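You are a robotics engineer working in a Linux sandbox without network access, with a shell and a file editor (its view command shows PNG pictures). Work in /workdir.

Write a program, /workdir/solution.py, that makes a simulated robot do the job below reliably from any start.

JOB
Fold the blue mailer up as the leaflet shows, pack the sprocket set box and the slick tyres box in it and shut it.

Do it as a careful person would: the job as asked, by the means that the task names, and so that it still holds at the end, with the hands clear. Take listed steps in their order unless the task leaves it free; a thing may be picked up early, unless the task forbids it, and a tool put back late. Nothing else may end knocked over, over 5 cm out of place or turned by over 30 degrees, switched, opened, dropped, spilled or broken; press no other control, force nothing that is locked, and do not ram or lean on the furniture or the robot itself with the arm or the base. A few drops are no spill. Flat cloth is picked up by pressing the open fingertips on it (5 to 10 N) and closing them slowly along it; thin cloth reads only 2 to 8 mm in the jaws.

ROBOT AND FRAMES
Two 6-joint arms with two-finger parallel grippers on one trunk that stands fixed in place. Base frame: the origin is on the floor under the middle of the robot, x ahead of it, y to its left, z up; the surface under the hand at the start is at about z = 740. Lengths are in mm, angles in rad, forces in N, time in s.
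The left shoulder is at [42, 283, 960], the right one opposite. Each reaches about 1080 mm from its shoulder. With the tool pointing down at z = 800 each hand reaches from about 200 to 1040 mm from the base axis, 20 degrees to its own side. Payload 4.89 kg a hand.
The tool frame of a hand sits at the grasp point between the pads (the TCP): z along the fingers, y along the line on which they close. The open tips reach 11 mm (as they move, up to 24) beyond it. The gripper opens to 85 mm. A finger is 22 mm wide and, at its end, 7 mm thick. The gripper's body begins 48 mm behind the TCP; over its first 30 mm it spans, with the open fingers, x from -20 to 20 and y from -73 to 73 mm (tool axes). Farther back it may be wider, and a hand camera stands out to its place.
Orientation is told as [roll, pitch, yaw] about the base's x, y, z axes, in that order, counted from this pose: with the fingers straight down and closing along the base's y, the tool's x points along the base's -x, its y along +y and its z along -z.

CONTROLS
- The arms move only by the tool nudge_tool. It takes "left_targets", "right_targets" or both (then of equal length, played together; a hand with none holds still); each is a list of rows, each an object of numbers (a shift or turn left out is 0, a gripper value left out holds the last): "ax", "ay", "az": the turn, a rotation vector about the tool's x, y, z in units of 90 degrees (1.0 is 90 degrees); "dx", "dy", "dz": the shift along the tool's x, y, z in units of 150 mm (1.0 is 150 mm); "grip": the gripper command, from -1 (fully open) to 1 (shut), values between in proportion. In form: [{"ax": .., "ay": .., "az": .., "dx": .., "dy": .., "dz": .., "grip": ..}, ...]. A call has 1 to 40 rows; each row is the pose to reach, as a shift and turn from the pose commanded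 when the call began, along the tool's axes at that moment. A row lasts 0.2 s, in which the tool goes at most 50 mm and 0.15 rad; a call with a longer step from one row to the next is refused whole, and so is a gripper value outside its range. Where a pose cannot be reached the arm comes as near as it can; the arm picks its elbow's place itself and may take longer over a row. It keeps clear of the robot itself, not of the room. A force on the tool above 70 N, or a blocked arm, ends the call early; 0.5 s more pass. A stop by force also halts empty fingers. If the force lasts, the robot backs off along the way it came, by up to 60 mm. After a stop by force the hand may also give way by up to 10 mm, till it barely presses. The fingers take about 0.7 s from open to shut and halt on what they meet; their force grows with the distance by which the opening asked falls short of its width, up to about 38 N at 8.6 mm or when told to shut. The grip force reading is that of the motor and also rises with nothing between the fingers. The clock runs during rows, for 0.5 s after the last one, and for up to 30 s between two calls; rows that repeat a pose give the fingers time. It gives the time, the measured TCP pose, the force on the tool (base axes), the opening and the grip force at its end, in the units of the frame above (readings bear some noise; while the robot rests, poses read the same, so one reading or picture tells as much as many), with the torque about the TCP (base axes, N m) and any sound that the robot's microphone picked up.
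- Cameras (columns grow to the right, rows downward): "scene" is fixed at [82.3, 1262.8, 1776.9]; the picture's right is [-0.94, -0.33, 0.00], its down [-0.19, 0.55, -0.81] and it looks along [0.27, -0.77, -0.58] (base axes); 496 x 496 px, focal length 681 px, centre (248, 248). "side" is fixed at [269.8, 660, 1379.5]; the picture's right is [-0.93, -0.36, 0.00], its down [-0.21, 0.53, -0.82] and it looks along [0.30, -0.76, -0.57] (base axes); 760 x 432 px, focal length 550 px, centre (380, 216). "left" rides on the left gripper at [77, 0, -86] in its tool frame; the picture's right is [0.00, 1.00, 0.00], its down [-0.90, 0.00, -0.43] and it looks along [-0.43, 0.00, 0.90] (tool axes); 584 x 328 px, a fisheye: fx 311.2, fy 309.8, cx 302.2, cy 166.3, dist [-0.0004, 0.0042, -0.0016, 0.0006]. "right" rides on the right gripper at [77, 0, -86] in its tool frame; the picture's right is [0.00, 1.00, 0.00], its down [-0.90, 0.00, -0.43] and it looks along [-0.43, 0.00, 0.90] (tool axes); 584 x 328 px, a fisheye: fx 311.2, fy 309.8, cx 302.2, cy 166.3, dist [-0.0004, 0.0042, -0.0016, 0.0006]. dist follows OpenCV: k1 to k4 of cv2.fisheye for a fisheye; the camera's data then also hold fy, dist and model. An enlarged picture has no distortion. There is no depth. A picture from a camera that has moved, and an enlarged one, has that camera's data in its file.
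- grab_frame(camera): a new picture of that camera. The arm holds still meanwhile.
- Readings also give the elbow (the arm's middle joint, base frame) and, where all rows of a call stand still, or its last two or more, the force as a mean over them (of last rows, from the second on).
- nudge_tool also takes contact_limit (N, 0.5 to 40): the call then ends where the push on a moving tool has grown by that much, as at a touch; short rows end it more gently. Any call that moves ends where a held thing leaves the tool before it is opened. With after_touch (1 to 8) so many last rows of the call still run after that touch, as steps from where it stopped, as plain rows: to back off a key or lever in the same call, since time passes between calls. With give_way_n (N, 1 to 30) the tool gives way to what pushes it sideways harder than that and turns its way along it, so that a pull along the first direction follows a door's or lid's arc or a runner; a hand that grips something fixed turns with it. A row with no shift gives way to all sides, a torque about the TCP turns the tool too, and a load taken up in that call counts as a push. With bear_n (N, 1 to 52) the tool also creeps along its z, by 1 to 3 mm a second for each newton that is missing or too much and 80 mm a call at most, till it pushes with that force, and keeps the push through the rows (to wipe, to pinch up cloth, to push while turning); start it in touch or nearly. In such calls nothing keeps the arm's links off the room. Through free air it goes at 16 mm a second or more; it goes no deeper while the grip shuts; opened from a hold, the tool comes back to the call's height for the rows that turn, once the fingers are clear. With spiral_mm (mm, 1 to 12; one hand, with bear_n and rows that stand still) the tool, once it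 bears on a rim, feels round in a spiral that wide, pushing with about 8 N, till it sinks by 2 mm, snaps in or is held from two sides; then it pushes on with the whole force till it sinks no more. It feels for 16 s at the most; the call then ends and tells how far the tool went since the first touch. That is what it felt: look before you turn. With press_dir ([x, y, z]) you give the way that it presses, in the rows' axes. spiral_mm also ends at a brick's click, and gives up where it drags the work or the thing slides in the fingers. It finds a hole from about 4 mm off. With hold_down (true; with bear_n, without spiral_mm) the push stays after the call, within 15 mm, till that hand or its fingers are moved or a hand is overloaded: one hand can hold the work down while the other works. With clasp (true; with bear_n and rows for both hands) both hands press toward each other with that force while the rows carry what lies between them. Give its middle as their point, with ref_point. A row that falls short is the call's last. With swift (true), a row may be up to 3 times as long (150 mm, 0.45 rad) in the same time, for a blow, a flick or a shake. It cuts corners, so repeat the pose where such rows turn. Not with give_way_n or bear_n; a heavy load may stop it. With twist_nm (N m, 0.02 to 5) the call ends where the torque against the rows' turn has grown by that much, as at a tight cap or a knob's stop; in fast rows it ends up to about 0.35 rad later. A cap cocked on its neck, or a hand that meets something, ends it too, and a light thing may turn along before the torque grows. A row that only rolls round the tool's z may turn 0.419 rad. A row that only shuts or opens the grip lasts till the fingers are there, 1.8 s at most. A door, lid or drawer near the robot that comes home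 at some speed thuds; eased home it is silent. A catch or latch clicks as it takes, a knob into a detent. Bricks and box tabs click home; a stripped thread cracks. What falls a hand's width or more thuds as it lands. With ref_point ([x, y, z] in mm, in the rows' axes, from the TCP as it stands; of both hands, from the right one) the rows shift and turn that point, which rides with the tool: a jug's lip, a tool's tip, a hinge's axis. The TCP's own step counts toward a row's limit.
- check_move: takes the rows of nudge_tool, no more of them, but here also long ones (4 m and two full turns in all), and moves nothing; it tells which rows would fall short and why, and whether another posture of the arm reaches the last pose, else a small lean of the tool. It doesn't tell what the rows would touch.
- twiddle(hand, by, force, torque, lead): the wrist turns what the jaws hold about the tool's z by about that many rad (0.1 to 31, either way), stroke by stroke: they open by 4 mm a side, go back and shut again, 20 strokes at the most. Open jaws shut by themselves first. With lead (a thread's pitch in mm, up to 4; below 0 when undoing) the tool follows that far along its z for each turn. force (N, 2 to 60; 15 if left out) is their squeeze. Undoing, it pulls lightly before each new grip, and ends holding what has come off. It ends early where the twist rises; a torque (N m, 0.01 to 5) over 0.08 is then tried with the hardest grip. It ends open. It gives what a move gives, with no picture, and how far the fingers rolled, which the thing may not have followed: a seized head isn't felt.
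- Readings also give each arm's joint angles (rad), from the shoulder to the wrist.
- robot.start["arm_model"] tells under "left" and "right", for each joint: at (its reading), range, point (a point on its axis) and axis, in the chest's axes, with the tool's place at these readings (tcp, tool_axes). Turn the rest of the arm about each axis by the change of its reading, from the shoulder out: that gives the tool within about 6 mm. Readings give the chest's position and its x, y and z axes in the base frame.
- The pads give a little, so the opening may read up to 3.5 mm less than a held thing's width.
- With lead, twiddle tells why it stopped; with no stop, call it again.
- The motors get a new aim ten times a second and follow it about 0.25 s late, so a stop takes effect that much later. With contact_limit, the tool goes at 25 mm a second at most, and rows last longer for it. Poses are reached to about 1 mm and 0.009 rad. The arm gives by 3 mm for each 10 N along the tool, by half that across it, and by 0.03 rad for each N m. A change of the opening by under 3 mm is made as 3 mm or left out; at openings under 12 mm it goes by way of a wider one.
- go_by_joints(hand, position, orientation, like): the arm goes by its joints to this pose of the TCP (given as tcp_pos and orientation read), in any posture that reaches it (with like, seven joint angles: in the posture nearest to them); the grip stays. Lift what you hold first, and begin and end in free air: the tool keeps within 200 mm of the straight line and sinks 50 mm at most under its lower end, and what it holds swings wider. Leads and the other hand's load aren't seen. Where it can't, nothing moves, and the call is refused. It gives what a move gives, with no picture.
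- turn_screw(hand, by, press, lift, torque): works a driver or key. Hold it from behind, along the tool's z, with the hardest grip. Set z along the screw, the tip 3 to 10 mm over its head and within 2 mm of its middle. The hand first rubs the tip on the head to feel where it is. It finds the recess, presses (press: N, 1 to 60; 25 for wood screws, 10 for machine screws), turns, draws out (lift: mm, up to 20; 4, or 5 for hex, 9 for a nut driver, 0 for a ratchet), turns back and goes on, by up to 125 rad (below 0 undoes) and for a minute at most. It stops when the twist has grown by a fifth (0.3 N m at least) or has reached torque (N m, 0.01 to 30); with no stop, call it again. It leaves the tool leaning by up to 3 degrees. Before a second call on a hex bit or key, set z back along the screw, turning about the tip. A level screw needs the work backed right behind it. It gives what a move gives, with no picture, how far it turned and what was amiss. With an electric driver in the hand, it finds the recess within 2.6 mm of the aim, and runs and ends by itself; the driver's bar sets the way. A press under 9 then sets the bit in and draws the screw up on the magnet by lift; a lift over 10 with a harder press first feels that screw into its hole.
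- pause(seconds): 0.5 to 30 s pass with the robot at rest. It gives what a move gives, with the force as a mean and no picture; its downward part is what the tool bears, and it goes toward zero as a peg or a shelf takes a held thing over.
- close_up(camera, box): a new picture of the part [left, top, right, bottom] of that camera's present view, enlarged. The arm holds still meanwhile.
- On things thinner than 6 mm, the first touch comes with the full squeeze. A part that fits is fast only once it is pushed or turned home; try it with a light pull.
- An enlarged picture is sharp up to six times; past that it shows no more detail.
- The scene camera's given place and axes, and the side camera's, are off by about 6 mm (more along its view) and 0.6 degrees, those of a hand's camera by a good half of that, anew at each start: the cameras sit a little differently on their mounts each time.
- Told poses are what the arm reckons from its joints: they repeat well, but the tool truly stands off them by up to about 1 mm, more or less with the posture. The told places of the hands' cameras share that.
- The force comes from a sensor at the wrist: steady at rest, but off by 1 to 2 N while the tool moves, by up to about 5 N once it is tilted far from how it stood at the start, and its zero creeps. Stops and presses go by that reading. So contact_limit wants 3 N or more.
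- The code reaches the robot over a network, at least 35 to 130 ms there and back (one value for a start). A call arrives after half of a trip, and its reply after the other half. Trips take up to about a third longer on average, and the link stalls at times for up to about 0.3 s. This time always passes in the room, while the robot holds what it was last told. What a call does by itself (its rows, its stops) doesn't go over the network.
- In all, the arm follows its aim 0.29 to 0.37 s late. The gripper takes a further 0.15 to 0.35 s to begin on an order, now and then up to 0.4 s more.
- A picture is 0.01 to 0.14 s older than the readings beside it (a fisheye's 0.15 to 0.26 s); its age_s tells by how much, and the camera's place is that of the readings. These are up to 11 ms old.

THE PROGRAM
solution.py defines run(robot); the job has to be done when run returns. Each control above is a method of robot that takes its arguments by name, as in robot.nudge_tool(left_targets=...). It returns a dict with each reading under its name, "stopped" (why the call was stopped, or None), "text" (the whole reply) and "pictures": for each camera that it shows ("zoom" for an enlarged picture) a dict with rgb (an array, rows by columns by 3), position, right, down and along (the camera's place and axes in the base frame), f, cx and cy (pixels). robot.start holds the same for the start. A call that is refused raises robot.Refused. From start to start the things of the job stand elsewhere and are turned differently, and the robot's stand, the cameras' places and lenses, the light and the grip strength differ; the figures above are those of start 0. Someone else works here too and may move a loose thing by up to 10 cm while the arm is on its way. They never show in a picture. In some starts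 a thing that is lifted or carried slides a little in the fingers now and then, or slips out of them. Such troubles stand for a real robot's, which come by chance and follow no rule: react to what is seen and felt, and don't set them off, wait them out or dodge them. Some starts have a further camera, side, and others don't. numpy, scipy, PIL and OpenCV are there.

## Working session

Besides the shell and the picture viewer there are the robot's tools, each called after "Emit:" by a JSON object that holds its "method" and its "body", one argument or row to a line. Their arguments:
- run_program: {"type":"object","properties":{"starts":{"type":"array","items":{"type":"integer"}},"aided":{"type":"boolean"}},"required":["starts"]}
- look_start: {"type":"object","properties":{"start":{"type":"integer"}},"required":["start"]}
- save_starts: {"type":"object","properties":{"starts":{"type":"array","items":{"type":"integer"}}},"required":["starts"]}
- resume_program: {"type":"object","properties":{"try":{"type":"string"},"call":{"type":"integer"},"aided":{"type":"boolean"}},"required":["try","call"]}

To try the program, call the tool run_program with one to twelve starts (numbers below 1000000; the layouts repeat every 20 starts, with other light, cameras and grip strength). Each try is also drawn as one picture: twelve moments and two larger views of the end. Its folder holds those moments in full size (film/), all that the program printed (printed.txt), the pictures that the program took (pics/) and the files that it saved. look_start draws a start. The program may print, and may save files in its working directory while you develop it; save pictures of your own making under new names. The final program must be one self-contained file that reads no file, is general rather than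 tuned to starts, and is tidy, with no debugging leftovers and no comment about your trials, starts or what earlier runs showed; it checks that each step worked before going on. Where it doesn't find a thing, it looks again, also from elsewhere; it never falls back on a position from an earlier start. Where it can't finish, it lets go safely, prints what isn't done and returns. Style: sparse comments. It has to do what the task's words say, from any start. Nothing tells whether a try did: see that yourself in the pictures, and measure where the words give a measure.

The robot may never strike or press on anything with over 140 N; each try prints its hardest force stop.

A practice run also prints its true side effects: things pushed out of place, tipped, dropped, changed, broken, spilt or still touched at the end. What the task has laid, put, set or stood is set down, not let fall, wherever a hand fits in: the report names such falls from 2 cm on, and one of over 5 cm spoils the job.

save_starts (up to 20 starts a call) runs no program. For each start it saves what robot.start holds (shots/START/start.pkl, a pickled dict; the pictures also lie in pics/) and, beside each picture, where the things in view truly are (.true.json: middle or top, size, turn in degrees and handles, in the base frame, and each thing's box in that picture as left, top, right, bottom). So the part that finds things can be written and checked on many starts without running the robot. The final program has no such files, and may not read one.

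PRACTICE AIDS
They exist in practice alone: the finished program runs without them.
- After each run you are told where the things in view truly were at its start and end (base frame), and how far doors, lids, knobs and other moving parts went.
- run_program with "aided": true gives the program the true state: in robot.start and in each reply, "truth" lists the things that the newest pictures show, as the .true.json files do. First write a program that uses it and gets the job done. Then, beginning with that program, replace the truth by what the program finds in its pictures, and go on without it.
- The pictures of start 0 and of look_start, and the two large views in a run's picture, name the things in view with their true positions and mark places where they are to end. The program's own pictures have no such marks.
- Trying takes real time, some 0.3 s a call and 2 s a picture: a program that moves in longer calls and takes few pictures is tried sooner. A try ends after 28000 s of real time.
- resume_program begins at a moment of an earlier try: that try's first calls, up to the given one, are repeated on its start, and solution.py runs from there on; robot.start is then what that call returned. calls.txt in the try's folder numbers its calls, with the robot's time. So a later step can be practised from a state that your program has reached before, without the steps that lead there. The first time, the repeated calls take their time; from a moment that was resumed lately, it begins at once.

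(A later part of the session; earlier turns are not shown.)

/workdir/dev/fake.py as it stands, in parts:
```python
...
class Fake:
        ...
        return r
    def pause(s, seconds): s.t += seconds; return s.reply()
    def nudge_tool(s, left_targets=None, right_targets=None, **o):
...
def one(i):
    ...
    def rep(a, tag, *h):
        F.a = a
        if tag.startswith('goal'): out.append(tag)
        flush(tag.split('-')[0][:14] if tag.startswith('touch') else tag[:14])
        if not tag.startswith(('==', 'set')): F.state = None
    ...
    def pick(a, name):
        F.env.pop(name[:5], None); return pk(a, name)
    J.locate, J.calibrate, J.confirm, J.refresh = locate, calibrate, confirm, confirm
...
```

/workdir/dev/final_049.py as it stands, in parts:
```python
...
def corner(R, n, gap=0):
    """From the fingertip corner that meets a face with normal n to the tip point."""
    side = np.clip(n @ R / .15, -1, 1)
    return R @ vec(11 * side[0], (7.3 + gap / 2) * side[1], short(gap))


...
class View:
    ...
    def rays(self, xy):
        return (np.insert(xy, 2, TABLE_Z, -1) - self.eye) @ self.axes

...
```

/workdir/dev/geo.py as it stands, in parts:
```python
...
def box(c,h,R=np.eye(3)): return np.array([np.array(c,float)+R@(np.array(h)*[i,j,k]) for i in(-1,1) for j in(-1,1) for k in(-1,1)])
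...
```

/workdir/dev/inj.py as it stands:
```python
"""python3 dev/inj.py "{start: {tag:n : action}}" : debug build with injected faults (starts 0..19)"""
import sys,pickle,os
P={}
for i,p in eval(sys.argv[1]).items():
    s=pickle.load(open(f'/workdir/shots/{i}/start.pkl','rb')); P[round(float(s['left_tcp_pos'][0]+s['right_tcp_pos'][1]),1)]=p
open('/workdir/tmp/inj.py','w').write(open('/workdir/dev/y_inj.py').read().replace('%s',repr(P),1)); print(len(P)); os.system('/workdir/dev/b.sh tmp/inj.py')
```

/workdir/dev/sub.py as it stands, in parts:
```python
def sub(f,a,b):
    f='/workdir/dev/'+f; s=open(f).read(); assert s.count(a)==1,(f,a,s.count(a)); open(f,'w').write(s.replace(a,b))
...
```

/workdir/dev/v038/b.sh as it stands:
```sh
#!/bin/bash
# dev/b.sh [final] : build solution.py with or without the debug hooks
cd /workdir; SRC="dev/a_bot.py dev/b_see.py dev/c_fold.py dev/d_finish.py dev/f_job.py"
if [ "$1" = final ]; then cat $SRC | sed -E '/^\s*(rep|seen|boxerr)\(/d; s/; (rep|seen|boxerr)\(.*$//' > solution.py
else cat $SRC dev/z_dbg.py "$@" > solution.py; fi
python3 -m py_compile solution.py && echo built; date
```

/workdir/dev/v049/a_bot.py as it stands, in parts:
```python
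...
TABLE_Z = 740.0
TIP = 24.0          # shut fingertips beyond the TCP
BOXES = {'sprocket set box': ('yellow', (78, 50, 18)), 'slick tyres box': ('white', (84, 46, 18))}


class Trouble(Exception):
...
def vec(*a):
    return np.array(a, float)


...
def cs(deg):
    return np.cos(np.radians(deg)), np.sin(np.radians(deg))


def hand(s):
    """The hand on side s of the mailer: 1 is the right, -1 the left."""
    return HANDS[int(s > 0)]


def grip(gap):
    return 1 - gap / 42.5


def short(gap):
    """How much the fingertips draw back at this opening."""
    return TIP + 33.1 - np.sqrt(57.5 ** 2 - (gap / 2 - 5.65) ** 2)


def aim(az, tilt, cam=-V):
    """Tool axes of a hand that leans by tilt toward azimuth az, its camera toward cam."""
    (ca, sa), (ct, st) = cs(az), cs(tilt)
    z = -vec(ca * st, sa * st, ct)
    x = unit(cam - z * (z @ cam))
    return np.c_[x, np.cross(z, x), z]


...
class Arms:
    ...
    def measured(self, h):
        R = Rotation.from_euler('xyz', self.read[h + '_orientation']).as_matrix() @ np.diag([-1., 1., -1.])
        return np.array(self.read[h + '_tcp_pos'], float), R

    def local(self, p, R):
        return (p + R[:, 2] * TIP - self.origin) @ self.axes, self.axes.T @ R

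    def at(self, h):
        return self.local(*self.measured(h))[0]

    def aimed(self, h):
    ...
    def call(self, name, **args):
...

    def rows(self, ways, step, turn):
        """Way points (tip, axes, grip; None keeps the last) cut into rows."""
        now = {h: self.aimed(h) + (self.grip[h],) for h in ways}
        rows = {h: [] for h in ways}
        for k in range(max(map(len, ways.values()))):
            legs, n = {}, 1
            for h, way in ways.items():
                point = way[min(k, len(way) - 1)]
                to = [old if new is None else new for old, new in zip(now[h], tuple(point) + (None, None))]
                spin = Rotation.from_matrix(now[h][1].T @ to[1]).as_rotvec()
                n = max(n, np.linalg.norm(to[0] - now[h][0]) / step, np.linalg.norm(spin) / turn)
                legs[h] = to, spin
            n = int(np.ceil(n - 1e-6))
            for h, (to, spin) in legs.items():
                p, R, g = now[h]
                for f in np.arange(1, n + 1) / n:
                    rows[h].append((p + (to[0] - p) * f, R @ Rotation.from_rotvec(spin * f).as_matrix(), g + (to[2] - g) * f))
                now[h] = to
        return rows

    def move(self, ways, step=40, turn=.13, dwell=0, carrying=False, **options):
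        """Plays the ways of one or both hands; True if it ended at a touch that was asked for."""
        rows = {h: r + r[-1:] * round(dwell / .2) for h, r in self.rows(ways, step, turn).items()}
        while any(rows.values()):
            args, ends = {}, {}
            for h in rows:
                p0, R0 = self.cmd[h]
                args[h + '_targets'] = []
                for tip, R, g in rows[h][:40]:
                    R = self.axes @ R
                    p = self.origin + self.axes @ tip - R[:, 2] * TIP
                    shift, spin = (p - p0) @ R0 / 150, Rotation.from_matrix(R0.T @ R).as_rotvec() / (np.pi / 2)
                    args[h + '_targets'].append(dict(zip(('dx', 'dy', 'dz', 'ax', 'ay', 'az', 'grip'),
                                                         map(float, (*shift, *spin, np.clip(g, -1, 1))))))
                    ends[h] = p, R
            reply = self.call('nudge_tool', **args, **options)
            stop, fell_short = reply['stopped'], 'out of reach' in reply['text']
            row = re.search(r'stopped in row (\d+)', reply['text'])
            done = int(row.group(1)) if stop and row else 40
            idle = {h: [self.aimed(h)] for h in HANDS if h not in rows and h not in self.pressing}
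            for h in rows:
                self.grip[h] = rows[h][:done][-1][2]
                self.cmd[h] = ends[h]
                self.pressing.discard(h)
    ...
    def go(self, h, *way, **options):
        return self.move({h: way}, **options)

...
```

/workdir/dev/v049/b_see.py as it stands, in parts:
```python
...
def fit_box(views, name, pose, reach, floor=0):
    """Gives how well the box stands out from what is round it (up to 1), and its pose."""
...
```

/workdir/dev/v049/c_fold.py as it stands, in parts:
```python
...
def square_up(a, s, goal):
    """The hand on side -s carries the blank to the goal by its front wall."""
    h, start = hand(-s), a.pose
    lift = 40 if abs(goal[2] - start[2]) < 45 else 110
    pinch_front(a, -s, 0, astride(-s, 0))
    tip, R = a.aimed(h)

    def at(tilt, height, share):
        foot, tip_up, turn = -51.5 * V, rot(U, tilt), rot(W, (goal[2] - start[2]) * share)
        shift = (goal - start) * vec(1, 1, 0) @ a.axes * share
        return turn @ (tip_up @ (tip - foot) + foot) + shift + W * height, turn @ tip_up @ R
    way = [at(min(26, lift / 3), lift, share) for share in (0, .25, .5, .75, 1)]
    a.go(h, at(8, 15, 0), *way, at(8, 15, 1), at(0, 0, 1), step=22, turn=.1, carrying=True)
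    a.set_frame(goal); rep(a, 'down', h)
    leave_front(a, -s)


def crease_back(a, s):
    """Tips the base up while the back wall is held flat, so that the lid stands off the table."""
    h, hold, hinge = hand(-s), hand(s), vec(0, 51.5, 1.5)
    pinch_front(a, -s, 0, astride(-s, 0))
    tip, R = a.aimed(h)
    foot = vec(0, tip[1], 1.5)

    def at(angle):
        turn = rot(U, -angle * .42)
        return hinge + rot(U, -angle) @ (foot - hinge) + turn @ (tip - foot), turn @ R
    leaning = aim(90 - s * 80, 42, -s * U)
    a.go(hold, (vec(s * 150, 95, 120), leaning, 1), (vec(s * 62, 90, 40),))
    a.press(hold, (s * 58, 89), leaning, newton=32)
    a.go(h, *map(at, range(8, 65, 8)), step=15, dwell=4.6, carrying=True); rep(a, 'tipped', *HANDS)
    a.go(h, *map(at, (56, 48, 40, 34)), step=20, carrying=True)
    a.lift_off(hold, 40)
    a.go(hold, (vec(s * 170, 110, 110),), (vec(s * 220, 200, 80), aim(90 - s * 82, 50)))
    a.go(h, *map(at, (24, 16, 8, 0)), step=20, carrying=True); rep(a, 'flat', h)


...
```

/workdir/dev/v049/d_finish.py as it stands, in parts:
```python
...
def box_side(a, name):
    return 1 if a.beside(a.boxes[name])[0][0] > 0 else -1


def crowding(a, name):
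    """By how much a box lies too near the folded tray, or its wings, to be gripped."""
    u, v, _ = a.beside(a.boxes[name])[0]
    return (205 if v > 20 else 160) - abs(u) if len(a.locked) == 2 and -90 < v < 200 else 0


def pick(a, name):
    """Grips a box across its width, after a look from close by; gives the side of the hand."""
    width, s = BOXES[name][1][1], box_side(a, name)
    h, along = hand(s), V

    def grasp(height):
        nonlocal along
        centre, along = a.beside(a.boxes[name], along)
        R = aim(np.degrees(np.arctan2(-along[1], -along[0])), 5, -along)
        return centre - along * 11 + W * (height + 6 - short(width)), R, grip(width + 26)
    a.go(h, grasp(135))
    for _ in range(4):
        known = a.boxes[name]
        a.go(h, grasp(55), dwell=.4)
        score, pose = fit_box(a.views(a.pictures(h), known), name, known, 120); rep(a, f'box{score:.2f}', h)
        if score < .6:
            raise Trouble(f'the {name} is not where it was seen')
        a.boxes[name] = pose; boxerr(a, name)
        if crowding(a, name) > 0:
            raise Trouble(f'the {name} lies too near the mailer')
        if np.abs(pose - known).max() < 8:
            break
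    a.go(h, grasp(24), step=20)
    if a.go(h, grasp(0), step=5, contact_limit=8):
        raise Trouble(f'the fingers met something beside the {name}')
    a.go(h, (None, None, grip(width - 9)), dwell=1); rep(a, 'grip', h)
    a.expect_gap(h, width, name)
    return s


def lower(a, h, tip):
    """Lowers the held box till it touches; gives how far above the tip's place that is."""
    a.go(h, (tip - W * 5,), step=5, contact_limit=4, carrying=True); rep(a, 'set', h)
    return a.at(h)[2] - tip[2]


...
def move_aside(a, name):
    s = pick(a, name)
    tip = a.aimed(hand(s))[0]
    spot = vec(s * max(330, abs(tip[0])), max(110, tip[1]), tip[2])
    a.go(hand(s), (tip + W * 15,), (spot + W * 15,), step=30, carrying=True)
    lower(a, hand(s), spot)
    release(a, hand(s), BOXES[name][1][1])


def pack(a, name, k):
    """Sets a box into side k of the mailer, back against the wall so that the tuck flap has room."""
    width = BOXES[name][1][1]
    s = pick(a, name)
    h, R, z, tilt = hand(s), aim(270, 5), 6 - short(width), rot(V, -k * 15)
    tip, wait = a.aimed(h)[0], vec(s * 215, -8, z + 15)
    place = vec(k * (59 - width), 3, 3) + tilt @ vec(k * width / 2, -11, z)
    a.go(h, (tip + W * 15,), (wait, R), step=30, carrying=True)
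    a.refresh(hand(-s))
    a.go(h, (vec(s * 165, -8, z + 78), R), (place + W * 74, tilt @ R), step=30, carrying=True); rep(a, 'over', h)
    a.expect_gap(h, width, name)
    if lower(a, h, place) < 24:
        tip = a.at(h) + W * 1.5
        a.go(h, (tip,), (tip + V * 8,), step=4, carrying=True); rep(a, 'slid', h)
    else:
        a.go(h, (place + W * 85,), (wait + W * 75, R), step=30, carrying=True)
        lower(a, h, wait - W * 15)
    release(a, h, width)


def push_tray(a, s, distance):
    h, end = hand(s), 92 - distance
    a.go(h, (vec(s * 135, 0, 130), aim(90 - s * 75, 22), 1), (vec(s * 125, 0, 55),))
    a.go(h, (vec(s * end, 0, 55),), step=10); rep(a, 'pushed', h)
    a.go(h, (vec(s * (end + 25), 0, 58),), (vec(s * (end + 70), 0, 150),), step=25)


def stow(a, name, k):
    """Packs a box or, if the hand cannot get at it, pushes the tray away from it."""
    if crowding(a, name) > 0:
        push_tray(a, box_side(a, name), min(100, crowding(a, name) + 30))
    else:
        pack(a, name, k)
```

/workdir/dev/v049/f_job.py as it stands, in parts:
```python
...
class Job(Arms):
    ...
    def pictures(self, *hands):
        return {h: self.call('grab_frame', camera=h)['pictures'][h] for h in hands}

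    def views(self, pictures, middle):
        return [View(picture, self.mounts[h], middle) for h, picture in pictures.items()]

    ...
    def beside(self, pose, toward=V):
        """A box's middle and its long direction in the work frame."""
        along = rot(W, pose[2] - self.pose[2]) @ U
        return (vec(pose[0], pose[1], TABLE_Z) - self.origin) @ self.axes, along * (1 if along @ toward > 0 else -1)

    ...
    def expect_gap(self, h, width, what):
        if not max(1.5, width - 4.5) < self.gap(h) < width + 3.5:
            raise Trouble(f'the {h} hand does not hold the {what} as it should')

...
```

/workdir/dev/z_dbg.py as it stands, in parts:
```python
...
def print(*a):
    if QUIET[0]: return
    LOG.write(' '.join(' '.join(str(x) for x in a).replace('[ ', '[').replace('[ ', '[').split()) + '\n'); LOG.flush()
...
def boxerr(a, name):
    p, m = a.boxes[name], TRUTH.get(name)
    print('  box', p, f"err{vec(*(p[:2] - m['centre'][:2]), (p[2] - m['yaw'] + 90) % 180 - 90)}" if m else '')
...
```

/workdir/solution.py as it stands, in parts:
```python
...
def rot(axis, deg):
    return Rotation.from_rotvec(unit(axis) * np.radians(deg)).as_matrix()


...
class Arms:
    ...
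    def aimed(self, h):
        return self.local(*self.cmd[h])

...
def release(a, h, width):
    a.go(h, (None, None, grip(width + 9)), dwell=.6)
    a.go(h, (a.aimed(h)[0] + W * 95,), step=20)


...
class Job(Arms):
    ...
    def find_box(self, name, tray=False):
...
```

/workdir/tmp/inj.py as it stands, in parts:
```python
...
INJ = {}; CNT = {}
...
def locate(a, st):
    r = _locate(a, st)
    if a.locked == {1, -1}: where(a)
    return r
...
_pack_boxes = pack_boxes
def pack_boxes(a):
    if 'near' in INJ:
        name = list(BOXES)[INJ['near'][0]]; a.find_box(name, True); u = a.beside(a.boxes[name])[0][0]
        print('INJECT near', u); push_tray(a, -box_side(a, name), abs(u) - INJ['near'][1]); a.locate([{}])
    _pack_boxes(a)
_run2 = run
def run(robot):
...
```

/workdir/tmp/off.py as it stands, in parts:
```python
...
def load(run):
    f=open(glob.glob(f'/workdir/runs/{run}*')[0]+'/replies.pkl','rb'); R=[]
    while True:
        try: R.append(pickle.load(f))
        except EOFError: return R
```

```bash
cd /workdir; cat dev/sub.py; python3 - <<'E'
exec(open('/workdir/dev/sub.py').read())
sub('a_bot.py', '''    def at(self, h):
        return self.local(*self.measured(h))[0]
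''', '''    def in_base(self, tip, R):
        R = self.axes @ R
        return self.origin + self.axes @ tip - R[:, 2] * TIP, R

    def at(self, h):
        return self.local(*self.measured(h))[0]
''')
sub('a_bot.py', '''    def rows(self, ways, step, turn):
''', '''    def target(self, h, tip, R, g):
        (p0, R0), (p, R) = self.cmd[h], self.in_base(tip, R)
        shift, spin = (p - p0) @ R0 / 150, Rotation.from_matrix(R0.T @ R).as_rotvec() / (np.pi / 2)
        return dict(zip(('dx', 'dy', 'dz', 'ax', 'ay', 'az', 'grip'), map(float, (*shift, *spin, np.clip(g, -1, 1)))))

    def reaches(self, h, *way):
        return 'fall short' not in self.call('check_move', **{h + '_targets': [self.target(h, *point) for point in way]})['text']

    def rows(self, ways, step, turn):
''')
sub('a_bot.py', '''            args, ends = {}, {}
            for h in rows:
                p0, R0 = self.cmd[h]
                args[h + '_targets'] = []
                for tip, R, g in rows[h][:40]:
                    R = self.axes @ R
                    p = self.origin + self.axes @ tip - R[:, 2] * TIP
                    shift, spin = (p - p0) @ R0 / 150, Rotation.from_matrix(R0.T @ R).as_rotvec() / (np.pi / 2)
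                    args[h + '_targets'].append(dict(zip(('dx', 'dy', 'dz', 'ax', 'ay', 'az', 'grip'),
                                                         map(float, (*shift, *spin, np.clip(g, -1, 1))))))
                    ends[h] = p, R
''', '''            args = {h + '_targets': [self.target(h, *row) for row in r[:40]] for h, r in rows.items()}
            ends = {h: self.in_base(*r[:40][-1][:2]) for h, r in rows.items()}
''')
sub('c_fold.py', '''    a.go(h, at(8, 15, 0), *way, at(8, 15, 1), at(0, 0, 1), step=22, turn=.1, carrying=True)
''', '''    a.go(h, at(8, 15, 0), *way, at(12, 36, 1), step=22, turn=.1, carrying=True)
    a.go(h, at(8, 15, 1), at(0, 0, 1), step=5, contact_limit=14, carrying=True)
''')
sub('c_fold.py', '''    a.go(h, *map(at, (24, 16, 8, 0)), step=20, carrying=True)''', '''    a.go(h, *map(at, (24, 16, 8, 0)), step=5, contact_limit=14, carrying=True)''')
s = open('/workdir/dev/d_finish.py').read()
i, j = s.index('def pick(a, name):'), s.index('def lower(a, h, tip):')
s = s[:i] + '''def grasp(a, name, tilt, height, toward=V):
    """Way point with the open jaws across a box, the hand leaning along it."""
    width = BOXES[name][1][1]
    centre, along = a.beside(a.boxes[name], toward)
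    R = aim(np.degrees(np.arctan2(-along[1], -along[0])), tilt, -along)
    return centre - along * 11 + W * (height + 5 + 11 * abs(cs(tilt)[1]) - short(width)), R, grip(width + 26)


def grasp_tilt(a, name):
    """Close to the robot, only a leaning hand reaches a box."""
    for tilt in (UPRIGHT, -25, 25):
        tip, R, g = grasp(a, name, tilt, 0)
        if a.reaches(hand(box_side(a, name)), grasp(a, name, tilt, 135), (tip - V * 15, R, g)):
            return tilt
    return UPRIGHT


def pick(a, name, tilt):
    """Grips a box across its width, after a look from close by; gives the side of the hand."""
    width, s = BOXES[name][1][1], box_side(a, name)
    h, along = hand(s), a.beside(a.boxes[name])[1]
    a.go(h, grasp(a, name, tilt, 135, along))
    for _ in range(4):
        known = a.boxes[name]
        a.go(h, grasp(a, name, tilt, 55, along), dwell=.4)
        score, pose = fit_box(a.views(a.pictures(h), known), name, known, 120); rep(a, f'box{score:.2f}', h)
        if score < .6:
            raise Trouble(f'the {name} is not where it was seen')
        a.boxes[name] = pose; boxerr(a, name)
        if crowding(a, name) > 0:
            raise Trouble(f'the {name} lies too near the mailer')
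        if np.abs(pose - known).max() < 8:
            break
    a.go(h, grasp(a, name, tilt, 24, along), step=20)
    if a.go(h, grasp(a, name, tilt, 0, along), step=5, contact_limit=8):
        raise Trouble(f'the fingers met something beside the {name}')
    a.go(h, (None, None, grip(width - 9)), dwell=1); rep(a, 'grip', h)
    a.expect_gap(h, width, name)
    return s


''' + s[j:]
open('/workdir/dev/d_finish.py', 'w').write(s)
sub('d_finish.py', '''    s = pick(a, name)
    tip = a.aimed''', '''    s = pick(a, name, grasp_tilt(a, name))
    tip = a.aimed''')
sub('d_finish.py', '''    s = pick(a, name)
    h, R, z, tilt = hand(s), aim(270, 5),''', '''    s = pick(a, name, UPRIGHT)
    h, R, z, tilt = hand(s), aim(270, UPRIGHT),''')
sub('d_finish.py', '''    a.go(h, (vec(s * 165, -8, z + 78), R), (place + W * 74, tilt @ R), step=30, carrying=True)''',
 '''    a.go(h, (beside, R), (above - V * 12, tilt @ R), (above,), step=30, carrying=True)''')
sub('d_finish.py', '''    a.go(h, (tip + W * 15,), (wait, R), step=30, carrying=True)
''', '''    beside, above = vec(s * 175, -20, z + 98), place + W * 93       # clear of the wall even if the box sags in the jaws
    a.go(h, (tip + W * 15,), (wait, R), step=30, carrying=True)
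''')
sub('d_finish.py', '''        a.go(h, (place + W * 85,), (wait + W * 75, R), step=30, carrying=True)
''', '''        a.go(h, (above,), (beside, R), (wait + W * 30,), step=30, carrying=True)
''')
sub('d_finish.py', '''    """Packs a box or, if the hand cannot get at it, pushes the tray away from it."""
    if crowding(a, name) > 0:
        push_tray(a, box_side(a, name), min(100, crowding(a, name) + 30))
''', '''    """Packs a box or, if an upright hand cannot get at it, first makes way for that."""
    if crowding(a, name) > 0:
        push_tray(a, box_side(a, name), min(100, crowding(a, name) + 30))
    elif grasp_tilt(a, name) != UPRIGHT:
        move_aside(a, name)
''')
sub('a_bot.py', '''TIP = 24.0          # shut fingertips beyond the TCP
''', '''TIP = 24.0          # shut fingertips beyond the TCP
UPRIGHT = 5         # lean of the hand that packs a box, in degrees
''')
E
dev/b.sh && diff <(cat dev/v049/*.py | wc -l) <(cat dev/{a_bot,b_see,c_fold,d_finish,f_job}.py | wc -l); sed -i "s/    def pause(s, seconds): s.t/    def check_move(s, **k): return {'text': 'ok', 'stopped': None}\n    def pause(s, seconds): s.t/; s/def pick(a, name):/def pick(a, name, t):/; s/return pk(a, name)/return pk(a, name, t)/" dev/fake.py; timeout 550 python3 dev/fake.py 12 3 14 | fold -w 220
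```

```text
def sub(f,a,b):
    f='/workdir/dev/'+f; s=open(f).read(); assert s.count(a)==1,(f,a,s.count(a)); open(f,'w').write(s.replace(a,b))
def between(f,a,b,new):
    f='/workdir/dev/'+f; s=open(f).read(); i=s.index(a); j=s.index(b,i) if b else len(s); open(f,'w').write(s[:i]+new+s[j:])
built
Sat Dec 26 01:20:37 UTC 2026
1c1
< 1100
---
> 1119
== 12 t498 n202 goal[400.  25. -90.]; under: lE5(plug/leaf); ear: lJ0.16(q3); ear: lE14(drv+/sproc); ear: rJ0.22(q3); down: rE10(cou+/slick); down: lE13(cou-/sproc); released: lM7(pad-/RIW); released: rM7(pad+/LIW); The 
mailer is folded, packed and shut.
== 3 t493 n202 goal[440.   0. -90.]; released: lM7(pad-/RIW); released: rM7(pad+/LIW); The mailer is folded, packed and shut.
== 14 t498 n202 goal[620.   5. -90.]; ear: rE14(drv-/slick); released: lM7(pad-/RIW); released: rM7(pad+/LIW); The mailer is folded, packed and shut.
```

```bash
cd /workdir && python3 - <<'E'
import pickle,numpy as np,cv2
G={}; exec(open('dev/final_049.py').read(),G)
ims=[]
for i in (12,11,2,9,15,17,0,13,7,1):
    s=pickle.load(open(f'shots/{i}/start.pkl','rb')); v=G['View'](s['pictures']['scene'],np.zeros(6),(500,0))
    o=[]
    for y in (-330,330):
        r=int((y-v.corner[1])/1.5); w=v.wood[r-20:r+20].mean(0)>.6
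        p=s['pictures']['scene']; 
        q=v.rays(v.grid[r]); x=p['cx']+p['f']*q[:,0]/q[:,2]; yy=p['cy']+p['f']*q[:,1]/q[:,2]
        g=p['rgb'][np.clip(yy,0,495).astype(int),np.clip(x,0,495).astype(int)][:,1].astype(float)
        ref=np.median(g[330:480]); k=330
        br=np.convolve(g>.72*ref,np.ones(25),'valid')>=24
        o.append(round(v.corner[0]+1.5*np.argmax(br)))
    print(i,o)
E
```

```text
12 [5, 240]
11 [233, 5]
2 [240, 246]
9 [5, 5]
15 [234, 234]
17 [246, 244]
0 [52, 305]
13 [5, 5]
7 [5, 292]
1 [336, 5]
```

```bash
cd /workdir && python3 - <<'E'
exec(open('/workdir/dev/sub.py').read())
sub('y_inj.py', '''    _pack_boxes(a)
''', '''    if 'put' in INJ:
        i, x, y, yaw = INJ['put']; name = list(BOXES)[i]; a.find_box(name, True); s = box_side(a, name); h = hand(s)
        along = rot(W, yaw) @ V; k = 1 if a.beside(a.boxes[name])[1] @ along > -.2 else -1
        pick(a, name, -25 * k); tip = a.aimed(h)[0]; a.boxes[name] = vec(x, y, a.pose[2] + 90 + yaw)
        t2, R2, _ = grasp(a, name, -25 * k, 0, along * k)
        a.go(h, (tip + W * 15,), (None, R2), (t2 + W * 15, R2), step=30, carrying=True); lower(a, h, t2); release(a, h, BOXES[name][1][1])
        print('INJECT put'); a.locate([{}])
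    _pack_boxes(a)
_pick = pick
def pick(a, name, tilt):
    print('  pick', name[:5], tilt); CNT['pk'] = CNT.get('pk', 0) + 1; sag = INJ.get(f"sag:{CNT['pk']}")
    if not sag: return _pick(a, name, tilt)
    global grasp
    g = grasp; grasp = lambda a, n, t, z, to=V: g(a, n, t - sag[0], z + sag[1], to)
    try: s = _pick(a, name, tilt)
    finally: grasp = g
    print('INJECT sag', sag); a.go(hand(s), (a.aimed(hand(s))[0] + W * 20, grasp(a, name, tilt, 0)[1]), carrying=True)
    a.go(hand(s), (a.aimed(hand(s))[0] - W * (20 + sag[1]) + W * 8,), carrying=True)
    return s
''')
E
python3 dev/inj.py "{11:{'put':(0,345,320,-80)}, 2:{'put':(0,345,330,-100)}, 15:{'put':(1,320,-300,45)}, 17:{'put':(1,305,-240,0)}, 9:{'put':(1,340,-330,100)}, 0:{'sag:1':(10,5),'sag:2':(-10,5)}, 13:{'sag:1':(-14,6),'sag:2':(14,6)}, 7:{'room':1}}"
```

```text
built
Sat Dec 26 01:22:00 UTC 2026
8
```

Emit:
{"method": "run_program", "body": {
  "starts": [11,2,15,17,9,0,13,7,83123,84012],
  "aided": true
}}

```text
start 11: the program ran to its end; ended at 562 s after 266 calls; force stops 0; side effects: none; picture: runs/052_start11/film.png
truly, at the start (base frame, mm): blue mailer middle [461.0, 38.0, 741.0], turned 175.0 degrees; sprocket set box middle [449.0, 312.0, 749.0], turned -26.0 degrees; blue mailer inside top [461.0, 34.0, 743.0], turned 175.0 degrees; slick tyres box middle [523.0, -304.0, 749.0], turned 178.0 degrees; blue mailer left lid wing middle [540.0, -135.0, 741.0], turned to 0.0 degrees (shut 90.0, open 0.0); blue mailer tuck flap middle [438.0, -203.0, 741.0], turned to -0.0 degrees (shut 90.0, open 0.0); blue mailer lid middle [445.0, -126.0, 741.0], turned to -0.0 degrees (shut 90.0, open 0.0); blue mailer left back ear middle [555.0, -53.0, 741.0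], turned to 0.0 degrees (shut 90.0, open 0.0); blue mailer left front ear middle [571.0, 109.0, 741.0], turned to -0.0 degrees (shut 90.0, open 0.0); blue mailer front wall middle [469.0, 120.0, 741.0], turned to 0.0 degrees (shut 90.0, open 0.0); blue mailer back wall middle [453.0, -45.0, 741.0], turned to -0.0 degrees (shut 90.0, open 0.0); mailer leaflet middle [840.0, -20.0, 873.0], turned -90.0 degrees; blue mailer left wall top middle [610.0, 24.0, 741.0], turned to -0.0 degrees (shut 90.0, open 0.0); blue mailer left inner wall middle [644.0, 20.0, 741.0], turned to -0.0 degrees (shut 90.0, open 0.0); blue mailer left outer wall middle [576.0, 27.0, 741.0], turned to -0.0 degrees (shut 90.0, open 0.0); blue mailer right lid wing middle [351.0, -117.0, 741.0], turned to 0.0 degrees (shut 90.0, open 0.0)
truly, at the end (base frame, mm): blue mailer middle [416.0, -30.0, 741.0], turned -92.0 degrees; sprocket set box middle [425.0, -65.0, 752.0], turned -2.0 degrees; blue mailer inside top [420.0, -30.0, 743.0], turned -92.0 degrees; slick tyres box middle [425.0, 6.0, 752.0], turned 178.0 degrees; blue mailer right wall top middle [413.0, -110.0, 804.0], turned to 93.4 degrees (shut 90.0, open 0.0); blue mailer left wall top middle [419.0, 51.0, 804.0], turned to 94.0 degrees (shut 90.0, open 0.0); blue mailer right back ear middle [442.0, -111.0, 771.0], turned to 89.5 degrees (shut 90.0, open 0.0); blue mailer right outer wall middle [413.0, -113.0, 773.0], turned to 89.6 degrees (shut 90.0, open 0.0); blue mailer left outer wall middle [420.0, 54.0, 773.0], turned to 89.6 degrees (shut 90.0, open 0.0); blue mailer right lid wing middle [415.0, -100.0, 779.0], turned to 94.0 degrees (shut 90.0, open 0.0); blue mailer left back ear middle [448.0, 49.0, 771.0],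 turned to 89.5 degrees (shut 90.0, open 0.0); blue mailer left lid wing middle [421.0, 42.0, 779.0], turned to 91.5 degrees (shut 90.0, open 0.0); blue mailer right inner wall middle [414.0, -106.0, 773.0], turned to 85.9 degrees (shut 90.0, open 0.0); blue mailer left inner wall middle [419.0, 47.0, 773.0], turned to 85.3 degrees (shut 90.0, open 0.0); blue mailer left front ear middle [390.0, 51.0, 772.0], turned to 89.7 degrees (shut 90.0, open 0.0); blue mailer right front ear middle [384.0, -109.0, 772.0], turned to 89.4 degrees (shut 90.0, open 0.0)
truly, parts that move: blue mailer left lid wing turns from 90 (shut) to 0 (open) degrees: 0 at the start, -0.1 to 159.2 on the way, 91.5 at the end; blue mailer tuck flap turns from 90 (shut) to 0 (open) degrees: -0 at the start, -0 to 123.7 on the way, 88.2 at the end; blue mailer lid turns from 90 (shut) to 0 (open) degrees: -0 at the start, -5 to 91.5 on the way, 91.4 at the end; blue mailer left back ear turns from 90 (shut) to 0 (open) degrees: 0 at the start, -16.4 to 158.4 on the way, 89.5 at the end; blue mailer left front ear turns from 90 (shut) to 0 (open) degrees: -0 at the start, -44.7 to 159.4 on the way, 89.7 at the end; blue mailer front wall turns from 90 (shut) to 0 (open) degrees: 0 at the start, 0 to 151.1 on the way, 89.2 at the end; blue mailer back wall turns from 90 (shut) to 0 (open) degrees: -0 at the start, -0 to 143.8 on the way, 89.4 at the end; blue mailer left wall top turns from 90 (shut) to 0 (open) degrees: -0 at the start, -1.5 to 96.4 on the way, 94 at the end

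start 2: the program ran to its end; ended at 603 s after 266 calls; force stops 0; side effects: none; picture: runs/052_start2/film.png
truly, at the start (base frame, mm): blue mailer middle [433.0, -8.0, 741.0], turned -147.0 degrees; sprocket set box middle [470.0, 252.0, 749.0], turned 11.0 degrees; blue mailer inside top [435.0, -11.0, 743.0], turned -147.0 degrees; slick tyres box middle [507.0, -419.0, 749.0], turned 58.0 degrees; blue mailer tuck flap middle [563.0, -212.0, 741.0], turned to -0.0 degrees (shut 90.0, open 0.0); blue mailer right lid wing middle [441.0, -198.0, 741.0], turned to 0.0 degrees (shut 90.0, open 0.0); blue mailer left inner wall middle [588.0, 91.0, 741.0], turned to -0.0 degrees (shut 90.0, open 0.0); blue mailer lid middle [521.0, -147.0, 741.0], turned to -0.0 degrees (shut 90.0, open 0.0); blue mailer left wall top middle [559.0, 73.0, 741.0], turned to -0.0 degrees (shut 90.0, open 0.0); blue mailer left front ear middle [475.0, 116.0, 741.0], turned to -0.0 degrees (shut 90.0, open 0.0); blue mailer left outer wall middle [530.0, 54.0, 741.0], turned to -0.0 degrees (shut 90.0, open 0.0); blue mailer left lid wing middle [601.0, -95.0, 741.0], turned to 0.0 degrees (shut 90.0, open 0.0); blue mailer right back ear middle [390.0, -132.0, 741.0], turned to 0.0 degrees (shut 90.0, open 0.0); blue mailer back wall middle [478.0, -78.0, 741.0], turned to -0.0 degrees (shut 90.0, open 0.0); mailer leaflet middle [864.0, 0.0, 873.0], turned -108.0 degrees; blue mailer left back ear middle [563.0, -21.0, 741.0], turned to 0.0 degrees (shut 90.0, open 0.0)
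truly, at the end (base frame, mm): blue mailer middle [418.0, -23.0, 741.0], turned -92.0 degrees; sprocket set box middle [427.0, -60.0, 752.0], turned -1.0 degrees; blue mailer inside top [422.0, -23.0, 743.0], turned -92.0 degrees; slick tyres box middle [426.0, 10.0, 752.0], turned -1.0 degrees; blue mailer left wall top middle [421.0, 57.0, 804.0], turned to 93.7 degrees (shut 90.0, open 0.0); blue mailer right wall top middle [416.0, -103.0, 804.0], turned to 93.8 degrees (shut 90.0, open 0.0); blue mailer right back ear middle [444.0, -104.0, 771.0], turned to 89.5 degrees (shut 90.0, open 0.0); blue mailer left outer wall middle [421.0, 61.0, 773.0], turned to 89.6 degrees (shut 90.0, open 0.0); blue mailer left back ear middle [449.0, 56.0, 771.0], turned to 89.7 degrees (shut 90.0, open 0.0); blue mailer right outer wall middle [415.0, -106.0, 773.0], turned to 89.6 degrees (shut 90.0, open 0.0); blue mailer left lid wing middle [422.0, 48.0, 779.0], turned to 93.4 degrees (shut 90.0, open 0.0); blue mailer right lid wing middle [417.0, -93.0, 779.0], turned to 93.8 degrees (shut 90.0, open 0.0); blue mailer left inner wall middle [420.0, 53.0, 773.0], turned to 85.6 degrees (shut 90.0, open 0.0); blue mailer right inner wall middle [416.0, -99.0, 773.0], turned to 85.5 degrees (shut 90.0, open 0.0); blue mailer left front ear middle [391.0, 58.0, 772.0], turned to 89.7 degrees (shut 90.0, open 0.0); blue mailer right front ear middle [386.0, -102.0, 772.0], turned to 89.4 degrees (shut 90.0, open 0.0)
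truly, parts that move: blue mailer tuck flap turns from 90 (shut) to 0 (open) degrees: -0 at the start, -0 to 124.9 on the way, 88.2 at the end; blue mailer right lid wing turns from 90 (shut) to 0 (open) degrees: 0 at the start, -0.5 to 161.2 on the way, 93.8 at the end; blue mailer left inner wall turns from 90 (shut) to 0 (open) degrees: -0 at the start, -0 to 109.1 on the way, 85.6 at the end; blue mailer lid turns from 90 (shut) to 0 (open) degrees: -0 at the start, -4.7 to 91.5 on the way, 91.4 at the end; blue mailer left wall top turns from 90 (shut) to 0 (open) degrees: -0 at the start, -1.3 to 97.8 on the way, 93.7 at the end; blue mailer left front ear turns from 90 (shut) to 0 (open) degrees: -0 at the start, -39.6 to 159.1 on the way, 89.7 at the end; blue mailer left outer wall turns from 90 (shut) to 0 (open) degrees: -0 at the start, -0 to 90.5 on the way, 89.6 at the end; blue mailer left lid wing turns from 90 (shut) to 0 (open) degrees: 0 at the start, -0.2 to 160.5 on the way, 93.4 at the end

start 15: the program ran to its end; ended at 614 s after 284 calls; force stops 0; side effects: none; picture: runs/052_start15/film.png
truly, at the start (base frame, mm): blue mailer middle [438.0, 1.0, 741.0], turned 146.0 degrees; sprocket set box middle [528.0, 299.0, 749.0], turned 174.0 degrees; blue mailer inside top [436.0, -3.0, 743.0], turned 146.0 degrees; slick tyres box middle [517.0, -342.0, 749.0], turned 87.0 degrees; blue mailer left inner wall middle [590.0, -102.0, 741.0], turned to -0.0 degrees (shut 90.0, open 0.0); blue mailer left wall top middle [562.0, -83.0, 741.0], turned to -0.0 degrees (shut 90.0, open 0.0); mailer leaflet middle [858.0, 59.0, 873.0], turned -109.0 degrees; blue mailer left outer wall middle [533.0, -64.0, 741.0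], turned to -0.0 degrees (shut 90.0, open 0.0); blue mailer left back ear middle [478.0, -124.0, 741.0], turned to 0.0 degrees (shut 90.0, open 0.0); blue mailer left lid wing middle [425.0, -189.0, 741.0], turned to 0.0 degrees (shut 90.0, open 0.0); blue mailer left front ear middle [569.0, 11.0, 741.0], turned to -0.0 degrees (shut 90.0, open 0.0); blue mailer front wall middle [484.0, 69.0, 741.0], turned to 0.0 degrees (shut 90.0, open 0.0)
truly, at the end (base frame, mm): blue mailer middle [419.0, -1.0, 741.0], turned -90.0 degrees; sprocket set box middle [429.0, -34.0, 752.0], turned -179.0 degrees; blue mailer inside top [423.0, -1.0, 743.0], turned -90.0 degrees; slick tyres box middle [426.0, 35.0, 752.0], turned 0.0 degrees; blue mailer right wall top middle [419.0, -81.0, 804.0], turned to 93.8 degrees (shut 90.0, open 0.0); blue mailer left wall top middle [419.0, 80.0, 804.0], turned to 93.8 degrees (shut 90.0, open 0.0); blue mailer right back ear middle [447.0, -81.0, 771.0], turned to 89.5 degrees (shut 90.0, open 0.0); blue mailer right outer wall middle [419.0, -84.0, 773.0], turned to 89.6 degrees (shut 90.0, open 0.0); blue mailer right lid wing middle [420.0, -71.0, 779.0], turned to 93.4 degrees (shut 90.0, open 0.0); blue mailer left back ear middle [448.0, 79.0, 771.0], turned to 89.5 degrees (shut 90.0, open 0.0); blue mailer left outer wall middle [419.0, 83.0, 773.0], turned to 89.6 degrees (shut 90.0, open 0.0); blue mailer left lid wing middle [421.0, 70.0, 779.0], turned to 92.9 degrees (shut 90.0, open 0.0); blue mailer right inner wall middle [419.0, -77.0, 773.0], turned to 85.5 degrees (shut 90.0, open 0.0); blue mailer left inner wall middle [419.0, 76.0, 773.0], turned to 85.6 degrees (shut 90.0, open 0.0); blue mailer right front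 ear middle [389.0, -81.0, 772.0], turned to 89.4 degrees (shut 90.0, open 0.0); blue mailer left front ear middle [390.0, 80.0, 772.0], turned to 89.6 degrees (shut 90.0, open 0.0)
truly, parts that move: blue mailer left inner wall turns from 90 (shut) to 0 (open) degrees: -0 at the start, -0 to 109.4 on the way, 85.6 at the end; blue mailer left wall top turns from 90 (shut) to 0 (open) degrees: -0 at the start, -1.7 to 97.4 on the way, 93.8 at the end; blue mailer left outer wall turns from 90 (shut) to 0 (open) degrees: -0 at the start, -0.1 to 90.4 on the way, 89.6 at the end; blue mailer left back ear turns from 90 (shut) to 0 (open) degrees: 0 at the start, -20.8 to 157.6 on the way, 89.5 at the end; blue mailer left lid wing turns from 90 (shut) to 0 (open) degrees: 0 at the start, 0 to 159.6 on the way, 92.9 at the end; blue mailer left front ear turns from 90 (shut) to 0 (open) degrees: -0 at the start, -52.2 to 157.8 on the way, 89.6 at the end; blue mailer front wall turns from 90 (shut) to 0 (open) degrees: 0 at the start, 0 to 153.2 on the way, 89.2 at the end; blue mailer right front ear turns from 90 (shut) to 0 (open) degrees: -0 at the start, -52.2 to 159.2 on the way, 89.4 at the end

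start 17: the program ran to its end; ended at 584 s after 289 calls; force stops 0; side effects: none; picture: runs/052_start17/film.png
truly, at the start (base frame, mm): blue mailer middle [445.0, -4.0, 741.0], turned 29.0 degrees; sprocket set box middle [534.0, 258.0, 749.0], turned 166.0 degrees; blue mailer inside top [443.0, -1.0, 743.0], turned 29.0 degrees; slick tyres box middle [531.0, -262.0, 749.0], turned 33.0 degrees; blue mailer right back ear middle [496.0, 117.0, 741.0], turned to 0.0 degrees (shut 90.0, open 0.0); blue mailer right inner wall middle [606.0, 84.0, 741.0], turned to -0.0 degrees (shut 90.0, open 0.0); blue mailer right wall top middle [577.0, 68.0, 741.0], turned to -0.0 degrees (shut 90.0, open 0.0); blue mailer right lid wing middle [450.0, 186.0, 741.0], turned to 0.0 degrees (shut 90.0, open 0.0); blue mailer right outer wall middle [546.0, 51.0, 741.0], turned to -0.0 degrees (shut 90.0, open 0.0); blue mailer front wall middle [485.0, -77.0, 741.0], turned to 0.0 degrees (shut 90.0, open 0.0); blue mailer right front ear middle [574.0, -26.0, 741.0], turned to -0.0 degrees (shut 90.0, open 0.0); mailer leaflet middle [835.0, 94.0, 873.0], turned -78.0 degrees; blue mailer back wall middle [405.0, 69.0, 741.0], turned to -0.0 degrees (shut 90.0, open 0.0); blue mailer left front ear middle [394.0, -125.0, 741.0], turned to -0.0 degrees (shut 90.0, open 0.0); blue mailer lid middle [366.0, 140.0, 741.0], turned to -0.0 degrees (shut 90.0, open 0.0); blue mailer tuck flap middle [329.0, 208.0, 741.0], turned to -0.0 degrees (shut 90.0, open 0.0)
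truly, at the end (base frame, mm): blue mailer middle [415.0, 6.0, 741.0], turned -91.0 degrees; sprocket set box middle [425.0, -29.0, 752.0], turned -179.0 degrees; blue mailer inside top [419.0, 6.0, 743.0], turned -91.0 degrees; slick tyres box middle [422.0, 41.0, 752.0], turned 0.0 degrees; blue mailer right wall top middle [415.0, -74.0, 804.0], turned to 93.9 degrees (shut 90.0, open 0.0); blue mailer left wall top middle [416.0, 87.0, 804.0], turned to 93.5 degrees (shut 90.0, open 0.0); blue mailer right back ear middle [443.0, -74.0, 771.0], turned to 90.0 degrees (shut 90.0, open 0.0); blue mailer right outer wall middle [415.0, -77.0, 773.0], turned to 89.6 degrees (shut 90.0, open 0.0); blue mailer left back ear middle [444.0, 86.0, 771.0], turned to 89.5 degrees (shut 90.0, open 0.0); blue mailer left outer wall middle [416.0, 90.0, 773.0], turned to 89.6 degrees (shut 90.0, open 0.0); blue mailer right lid wing middle [416.0, -64.0, 779.0], turned to 93.5 degrees (shut 90.0, open 0.0); blue mailer left lid wing middle [418.0, 77.0, 779.0], turned to 93.9 degrees (shut 90.0, open 0.0); blue mailer right inner wall middle [415.0, -70.0, 773.0], turned to 85.5 degrees (shut 90.0, open 0.0); blue mailer left inner wall middle [416.0, 83.0, 773.0], turned to 85.8 degrees (shut 90.0, open 0.0); blue mailer right front ear middle [385.0, -73.0, 772.0], turned to 89.7 degrees (shut 90.0, open 0.0); blue mailer left front ear middle [387.0, 87.0, 772.0], turned to 89.4 degrees (shut 90.0, open 0.0)
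truly, parts that move: blue mailer right back ear turns from 90 (shut) to 0 (open) degrees: 0 at the start, -18.2 to 162.8 on the way, 90 at the end; blue mailer right inner wall turns from 90 (shut) to 0 (open) degrees: -0 at the start, -0 to 108.9 on the way, 85.5 at the end; blue mailer right wall top turns from 90 (shut) to 0 (open) degrees: -0 at the start, -1.5 to 97.7 on the way, 93.9 at the end; blue mailer right lid wing turns from 90 (shut) to 0 (open) degrees: 0 at the start, -0.3 to 161 on the way, 93.5 at the end; blue mailer right outer wall turns from 90 (shut) to 0 (open) degrees: -0 at the start, -0.1 to 90.4 on the way, 89.6 at the end; blue mailer front wall turns from 90 (shut) to 0 (open) degrees: 0 at the start, 0 to 153.7 on the way, 89.2 at the end; blue mailer right front ear turns from 90 (shut) to 0 (open) degrees: -0 at the start, -54.1 to 157.5 on the way, 89.7 at the end; blue mailer back wall turns from 90 (shut) to 0 (open) degrees: -0 at the start, -0 to 144.5 on the way, 89.4 at the end

start 9: the program ran to its end; ended at 588 s after 266 calls; force stops 0; side effects: none; picture: runs/052_start9/film.png
truly, at the start (base frame, mm): blue mailer middle [417.0, 36.0, 741.0], turned -96.0 degrees; sprocket set box middle [529.0, 348.0, 749.0], turned 32.0 degrees; blue mailer inside top [421.0, 36.0, 743.0], turned -96.0 degrees; slick tyres box middle [518.0, -338.0, 749.0], turned -150.0 degrees; mailer leaflet middle [837.0, -64.0, 873.0], turned -92.0 degrees; blue mailer left lid wing middle [590.0, 114.0, 741.0], turned to 0.0 degrees (shut 90.0, open 0.0); blue mailer right lid wing middle [571.0, -75.0, 741.0], turned to 0.0 degrees (shut 90.0, open 0.0); blue mailer left back ear middle [508.0, 130.0, 741.0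], turned to 0.0 degrees (shut 90.0, open 0.0); blue mailer left inner wall middle [435.0, 219.0, 741.0], turned to -0.0 degrees (shut 90.0, open 0.0); orange club t-shirt middle [615.0, -634.0, 773.0], its own corners (two of the hem, then the upper outer ends) [[549.0, -637.0, 741.0], [605.0, -639.0, 741.0], [643.0, -733.0, 741.0], [557.0, -556.0, 746.0]], the middle of its top edge [697.0, -640.0, 742.0], 20% lying open; blue mailer left wall top middle [432.0, 186.0, 741.0], turned to -0.0 degrees (shut 90.0, open 0.0); blue mailer right back ear middle [488.0, -74.0, 741.0], turned to 0.0 degrees (shut 90.0, open 0.0); blue mailer left outer wall middle [428.0, 151.0, 741.0], turned to -0.0 degrees (shut 90.0, open 0.0); blue mailer tuck flap middle [658.0, 12.0, 741.0], turned to -0.0 degrees (shut 90.0, open 0.0); blue mailer lid middle [580.0, 20.0, 741.0], turned to -0.0 degrees (shut 90.0, open 0.0); blue mailer right inner wall middle [398.0, -146.0, 741.0], turned to -0.0 degrees (shut 90.0, open 0.0)
truly, at the end (base frame, mm): blue mailer middle [417.0, 2.0, 741.0], turned -92.0 degrees; sprocket set box middle [427.0, -33.0, 752.0], turned -1.0 degrees; blue mailer inside top [421.0, 2.0, 743.0], turned -92.0 degrees; slick tyres box middle [426.0, 37.0, 752.0], turned -1.0 degrees; blue mailer right wall top middle [415.0, -78.0, 804.0], turned to 94.1 degrees (shut 90.0, open 0.0); blue mailer left wall top middle [420.0, 82.0, 804.0], turned to 93.9 degrees (shut 90.0, open 0.0); blue mailer right back ear middle [443.0, -79.0, 771.0], turned to 89.5 degrees (shut 90.0, open 0.0); blue mailer right outer wall middle [415.0, -82.0, 773.0], turned to 89.6 degrees (shut 90.0, open 0.0); blue mailer left outer wall middle [420.0, 85.0, 773.0], turned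 to 89.6 degrees (shut 90.0, open 0.0); blue mailer left back ear middle [448.0, 81.0, 771.0], turned to 89.5 degrees (shut 90.0, open 0.0); blue mailer right lid wing middle [417.0, -69.0, 779.0], turned to 92.9 degrees (shut 90.0, open 0.0); blue mailer left lid wing middle [421.0, 72.0, 779.0], turned to 93.5 degrees (shut 90.0, open 0.0); blue mailer right inner wall middle [415.0, -75.0, 773.0], turned to 85.3 degrees (shut 90.0, open 0.0); blue mailer left inner wall middle [420.0, 78.0, 773.0], turned to 85.4 degrees (shut 90.0, open 0.0); blue mailer left front ear middle [390.0, 83.0, 772.0], turned to 89.6 degrees (shut 90.0, open 0.0); blue mailer right front ear middle [386.0, -77.0, 772.0], turned to 89.4 degrees (shut 90.0, open 0.0)
truly, parts that move: blue mailer left lid wing turns from 90 (shut) to 0 (open) degrees: 0 at the start, 0 to 161.1 on the way, 93.5 at the end; blue mailer right lid wing turns from 90 (shut) to 0 (open) degrees: 0 at the start, -0.7 to 160.2 on the way, 92.9 at the end; blue mailer left back ear turns from 90 (shut) to 0 (open) degrees: 0 at the start, -20.9 to 159.7 on the way, 89.5 at the end; blue mailer left inner wall turns from 90 (shut) to 0 (open) degrees: -0 at the start, -0 to 108.7 on the way, 85.4 at the end; blue mailer left wall top turns from 90 (shut) to 0 (open) degrees: -0 at the start, -1.2 to 97.6 on the way, 93.9 at the end; blue mailer right back ear turns from 90 (shut) to 0 (open) degrees: 0 at the start, -20.9 to 155.7 on the way, 89.5 at the end; blue mailer left outer wall turns from 90 (shut) to 0 (open) degrees: -0 at the start, -0 to 90.4 on the way, 89.6 at the end; blue mailer tuck flap turns from 90 (shut) to 0 (open) degrees: -0 at the start, -0 to 125.2 on the way, 88.2 at the end

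start 0: the program ran to its end; ended at 555 s after 257 calls; force stops 0; side effects: none; picture: runs/052_start0/film.png
truly, at the start (base frame, mm): blue mailer middle [454.0, -42.0, 741.0], turned -62.0 degrees; sprocket set box middle [603.0, 250.0, 749.0], turned -1.0 degrees; blue mailer inside top [457.0, -40.0, 743.0], turned -62.0 degrees; slick tyres box middle [504.0, -317.0, 749.0], turned -33.0 degrees; blue mailer right inner wall middle [541.0, -204.0, 741.0], turned to -0.0 degrees (shut 90.0, open 0.0); blue mailer right wall top middle [525.0, -174.0, 741.0], turned to -0.0 degrees (shut 90.0, open 0.0); mailer leaflet middle [871.0, 95.0, 873.0], turned -90.0 degrees; blue mailer left lid wing middle [554.0, 120.0, 741.0], turned to 0.0 degrees (shut 90.0, open 0.0); blue mailer tuck flap middle [667.0, 73.0, 741.0], turned to -0.0 degrees (shut 90.0, open 0.0); blue mailer right outer wall middle [508.0, -143.0, 741.0], turned to -0.0 degrees (shut 90.0, open 0.0); blue mailer right front ear middle [430.0, -171.0, 741.0], turned to -0.0 degrees (shut 90.0, open 0.0); blue mailer lid middle [599.0, 36.0, 741.0], turned to -0.0 degrees (shut 90.0, open 0.0); blue mailer right back ear middle [574.0, -94.0, 741.0], turned to 0.0 degrees (shut 90.0, open 0.0); blue mailer left back ear middle [477.0, 87.0, 741.0], turned to 0.0 degrees (shut 90.0, open 0.0); blue mailer back wall middle [527.0, -2.0, 741.0], turned to -0.0 degrees (shut 90.0, open 0.0); blue mailer front wall middle [381.0, -81.0, 741.0], turned to 0.0 degrees (shut 90.0, open 0.0)
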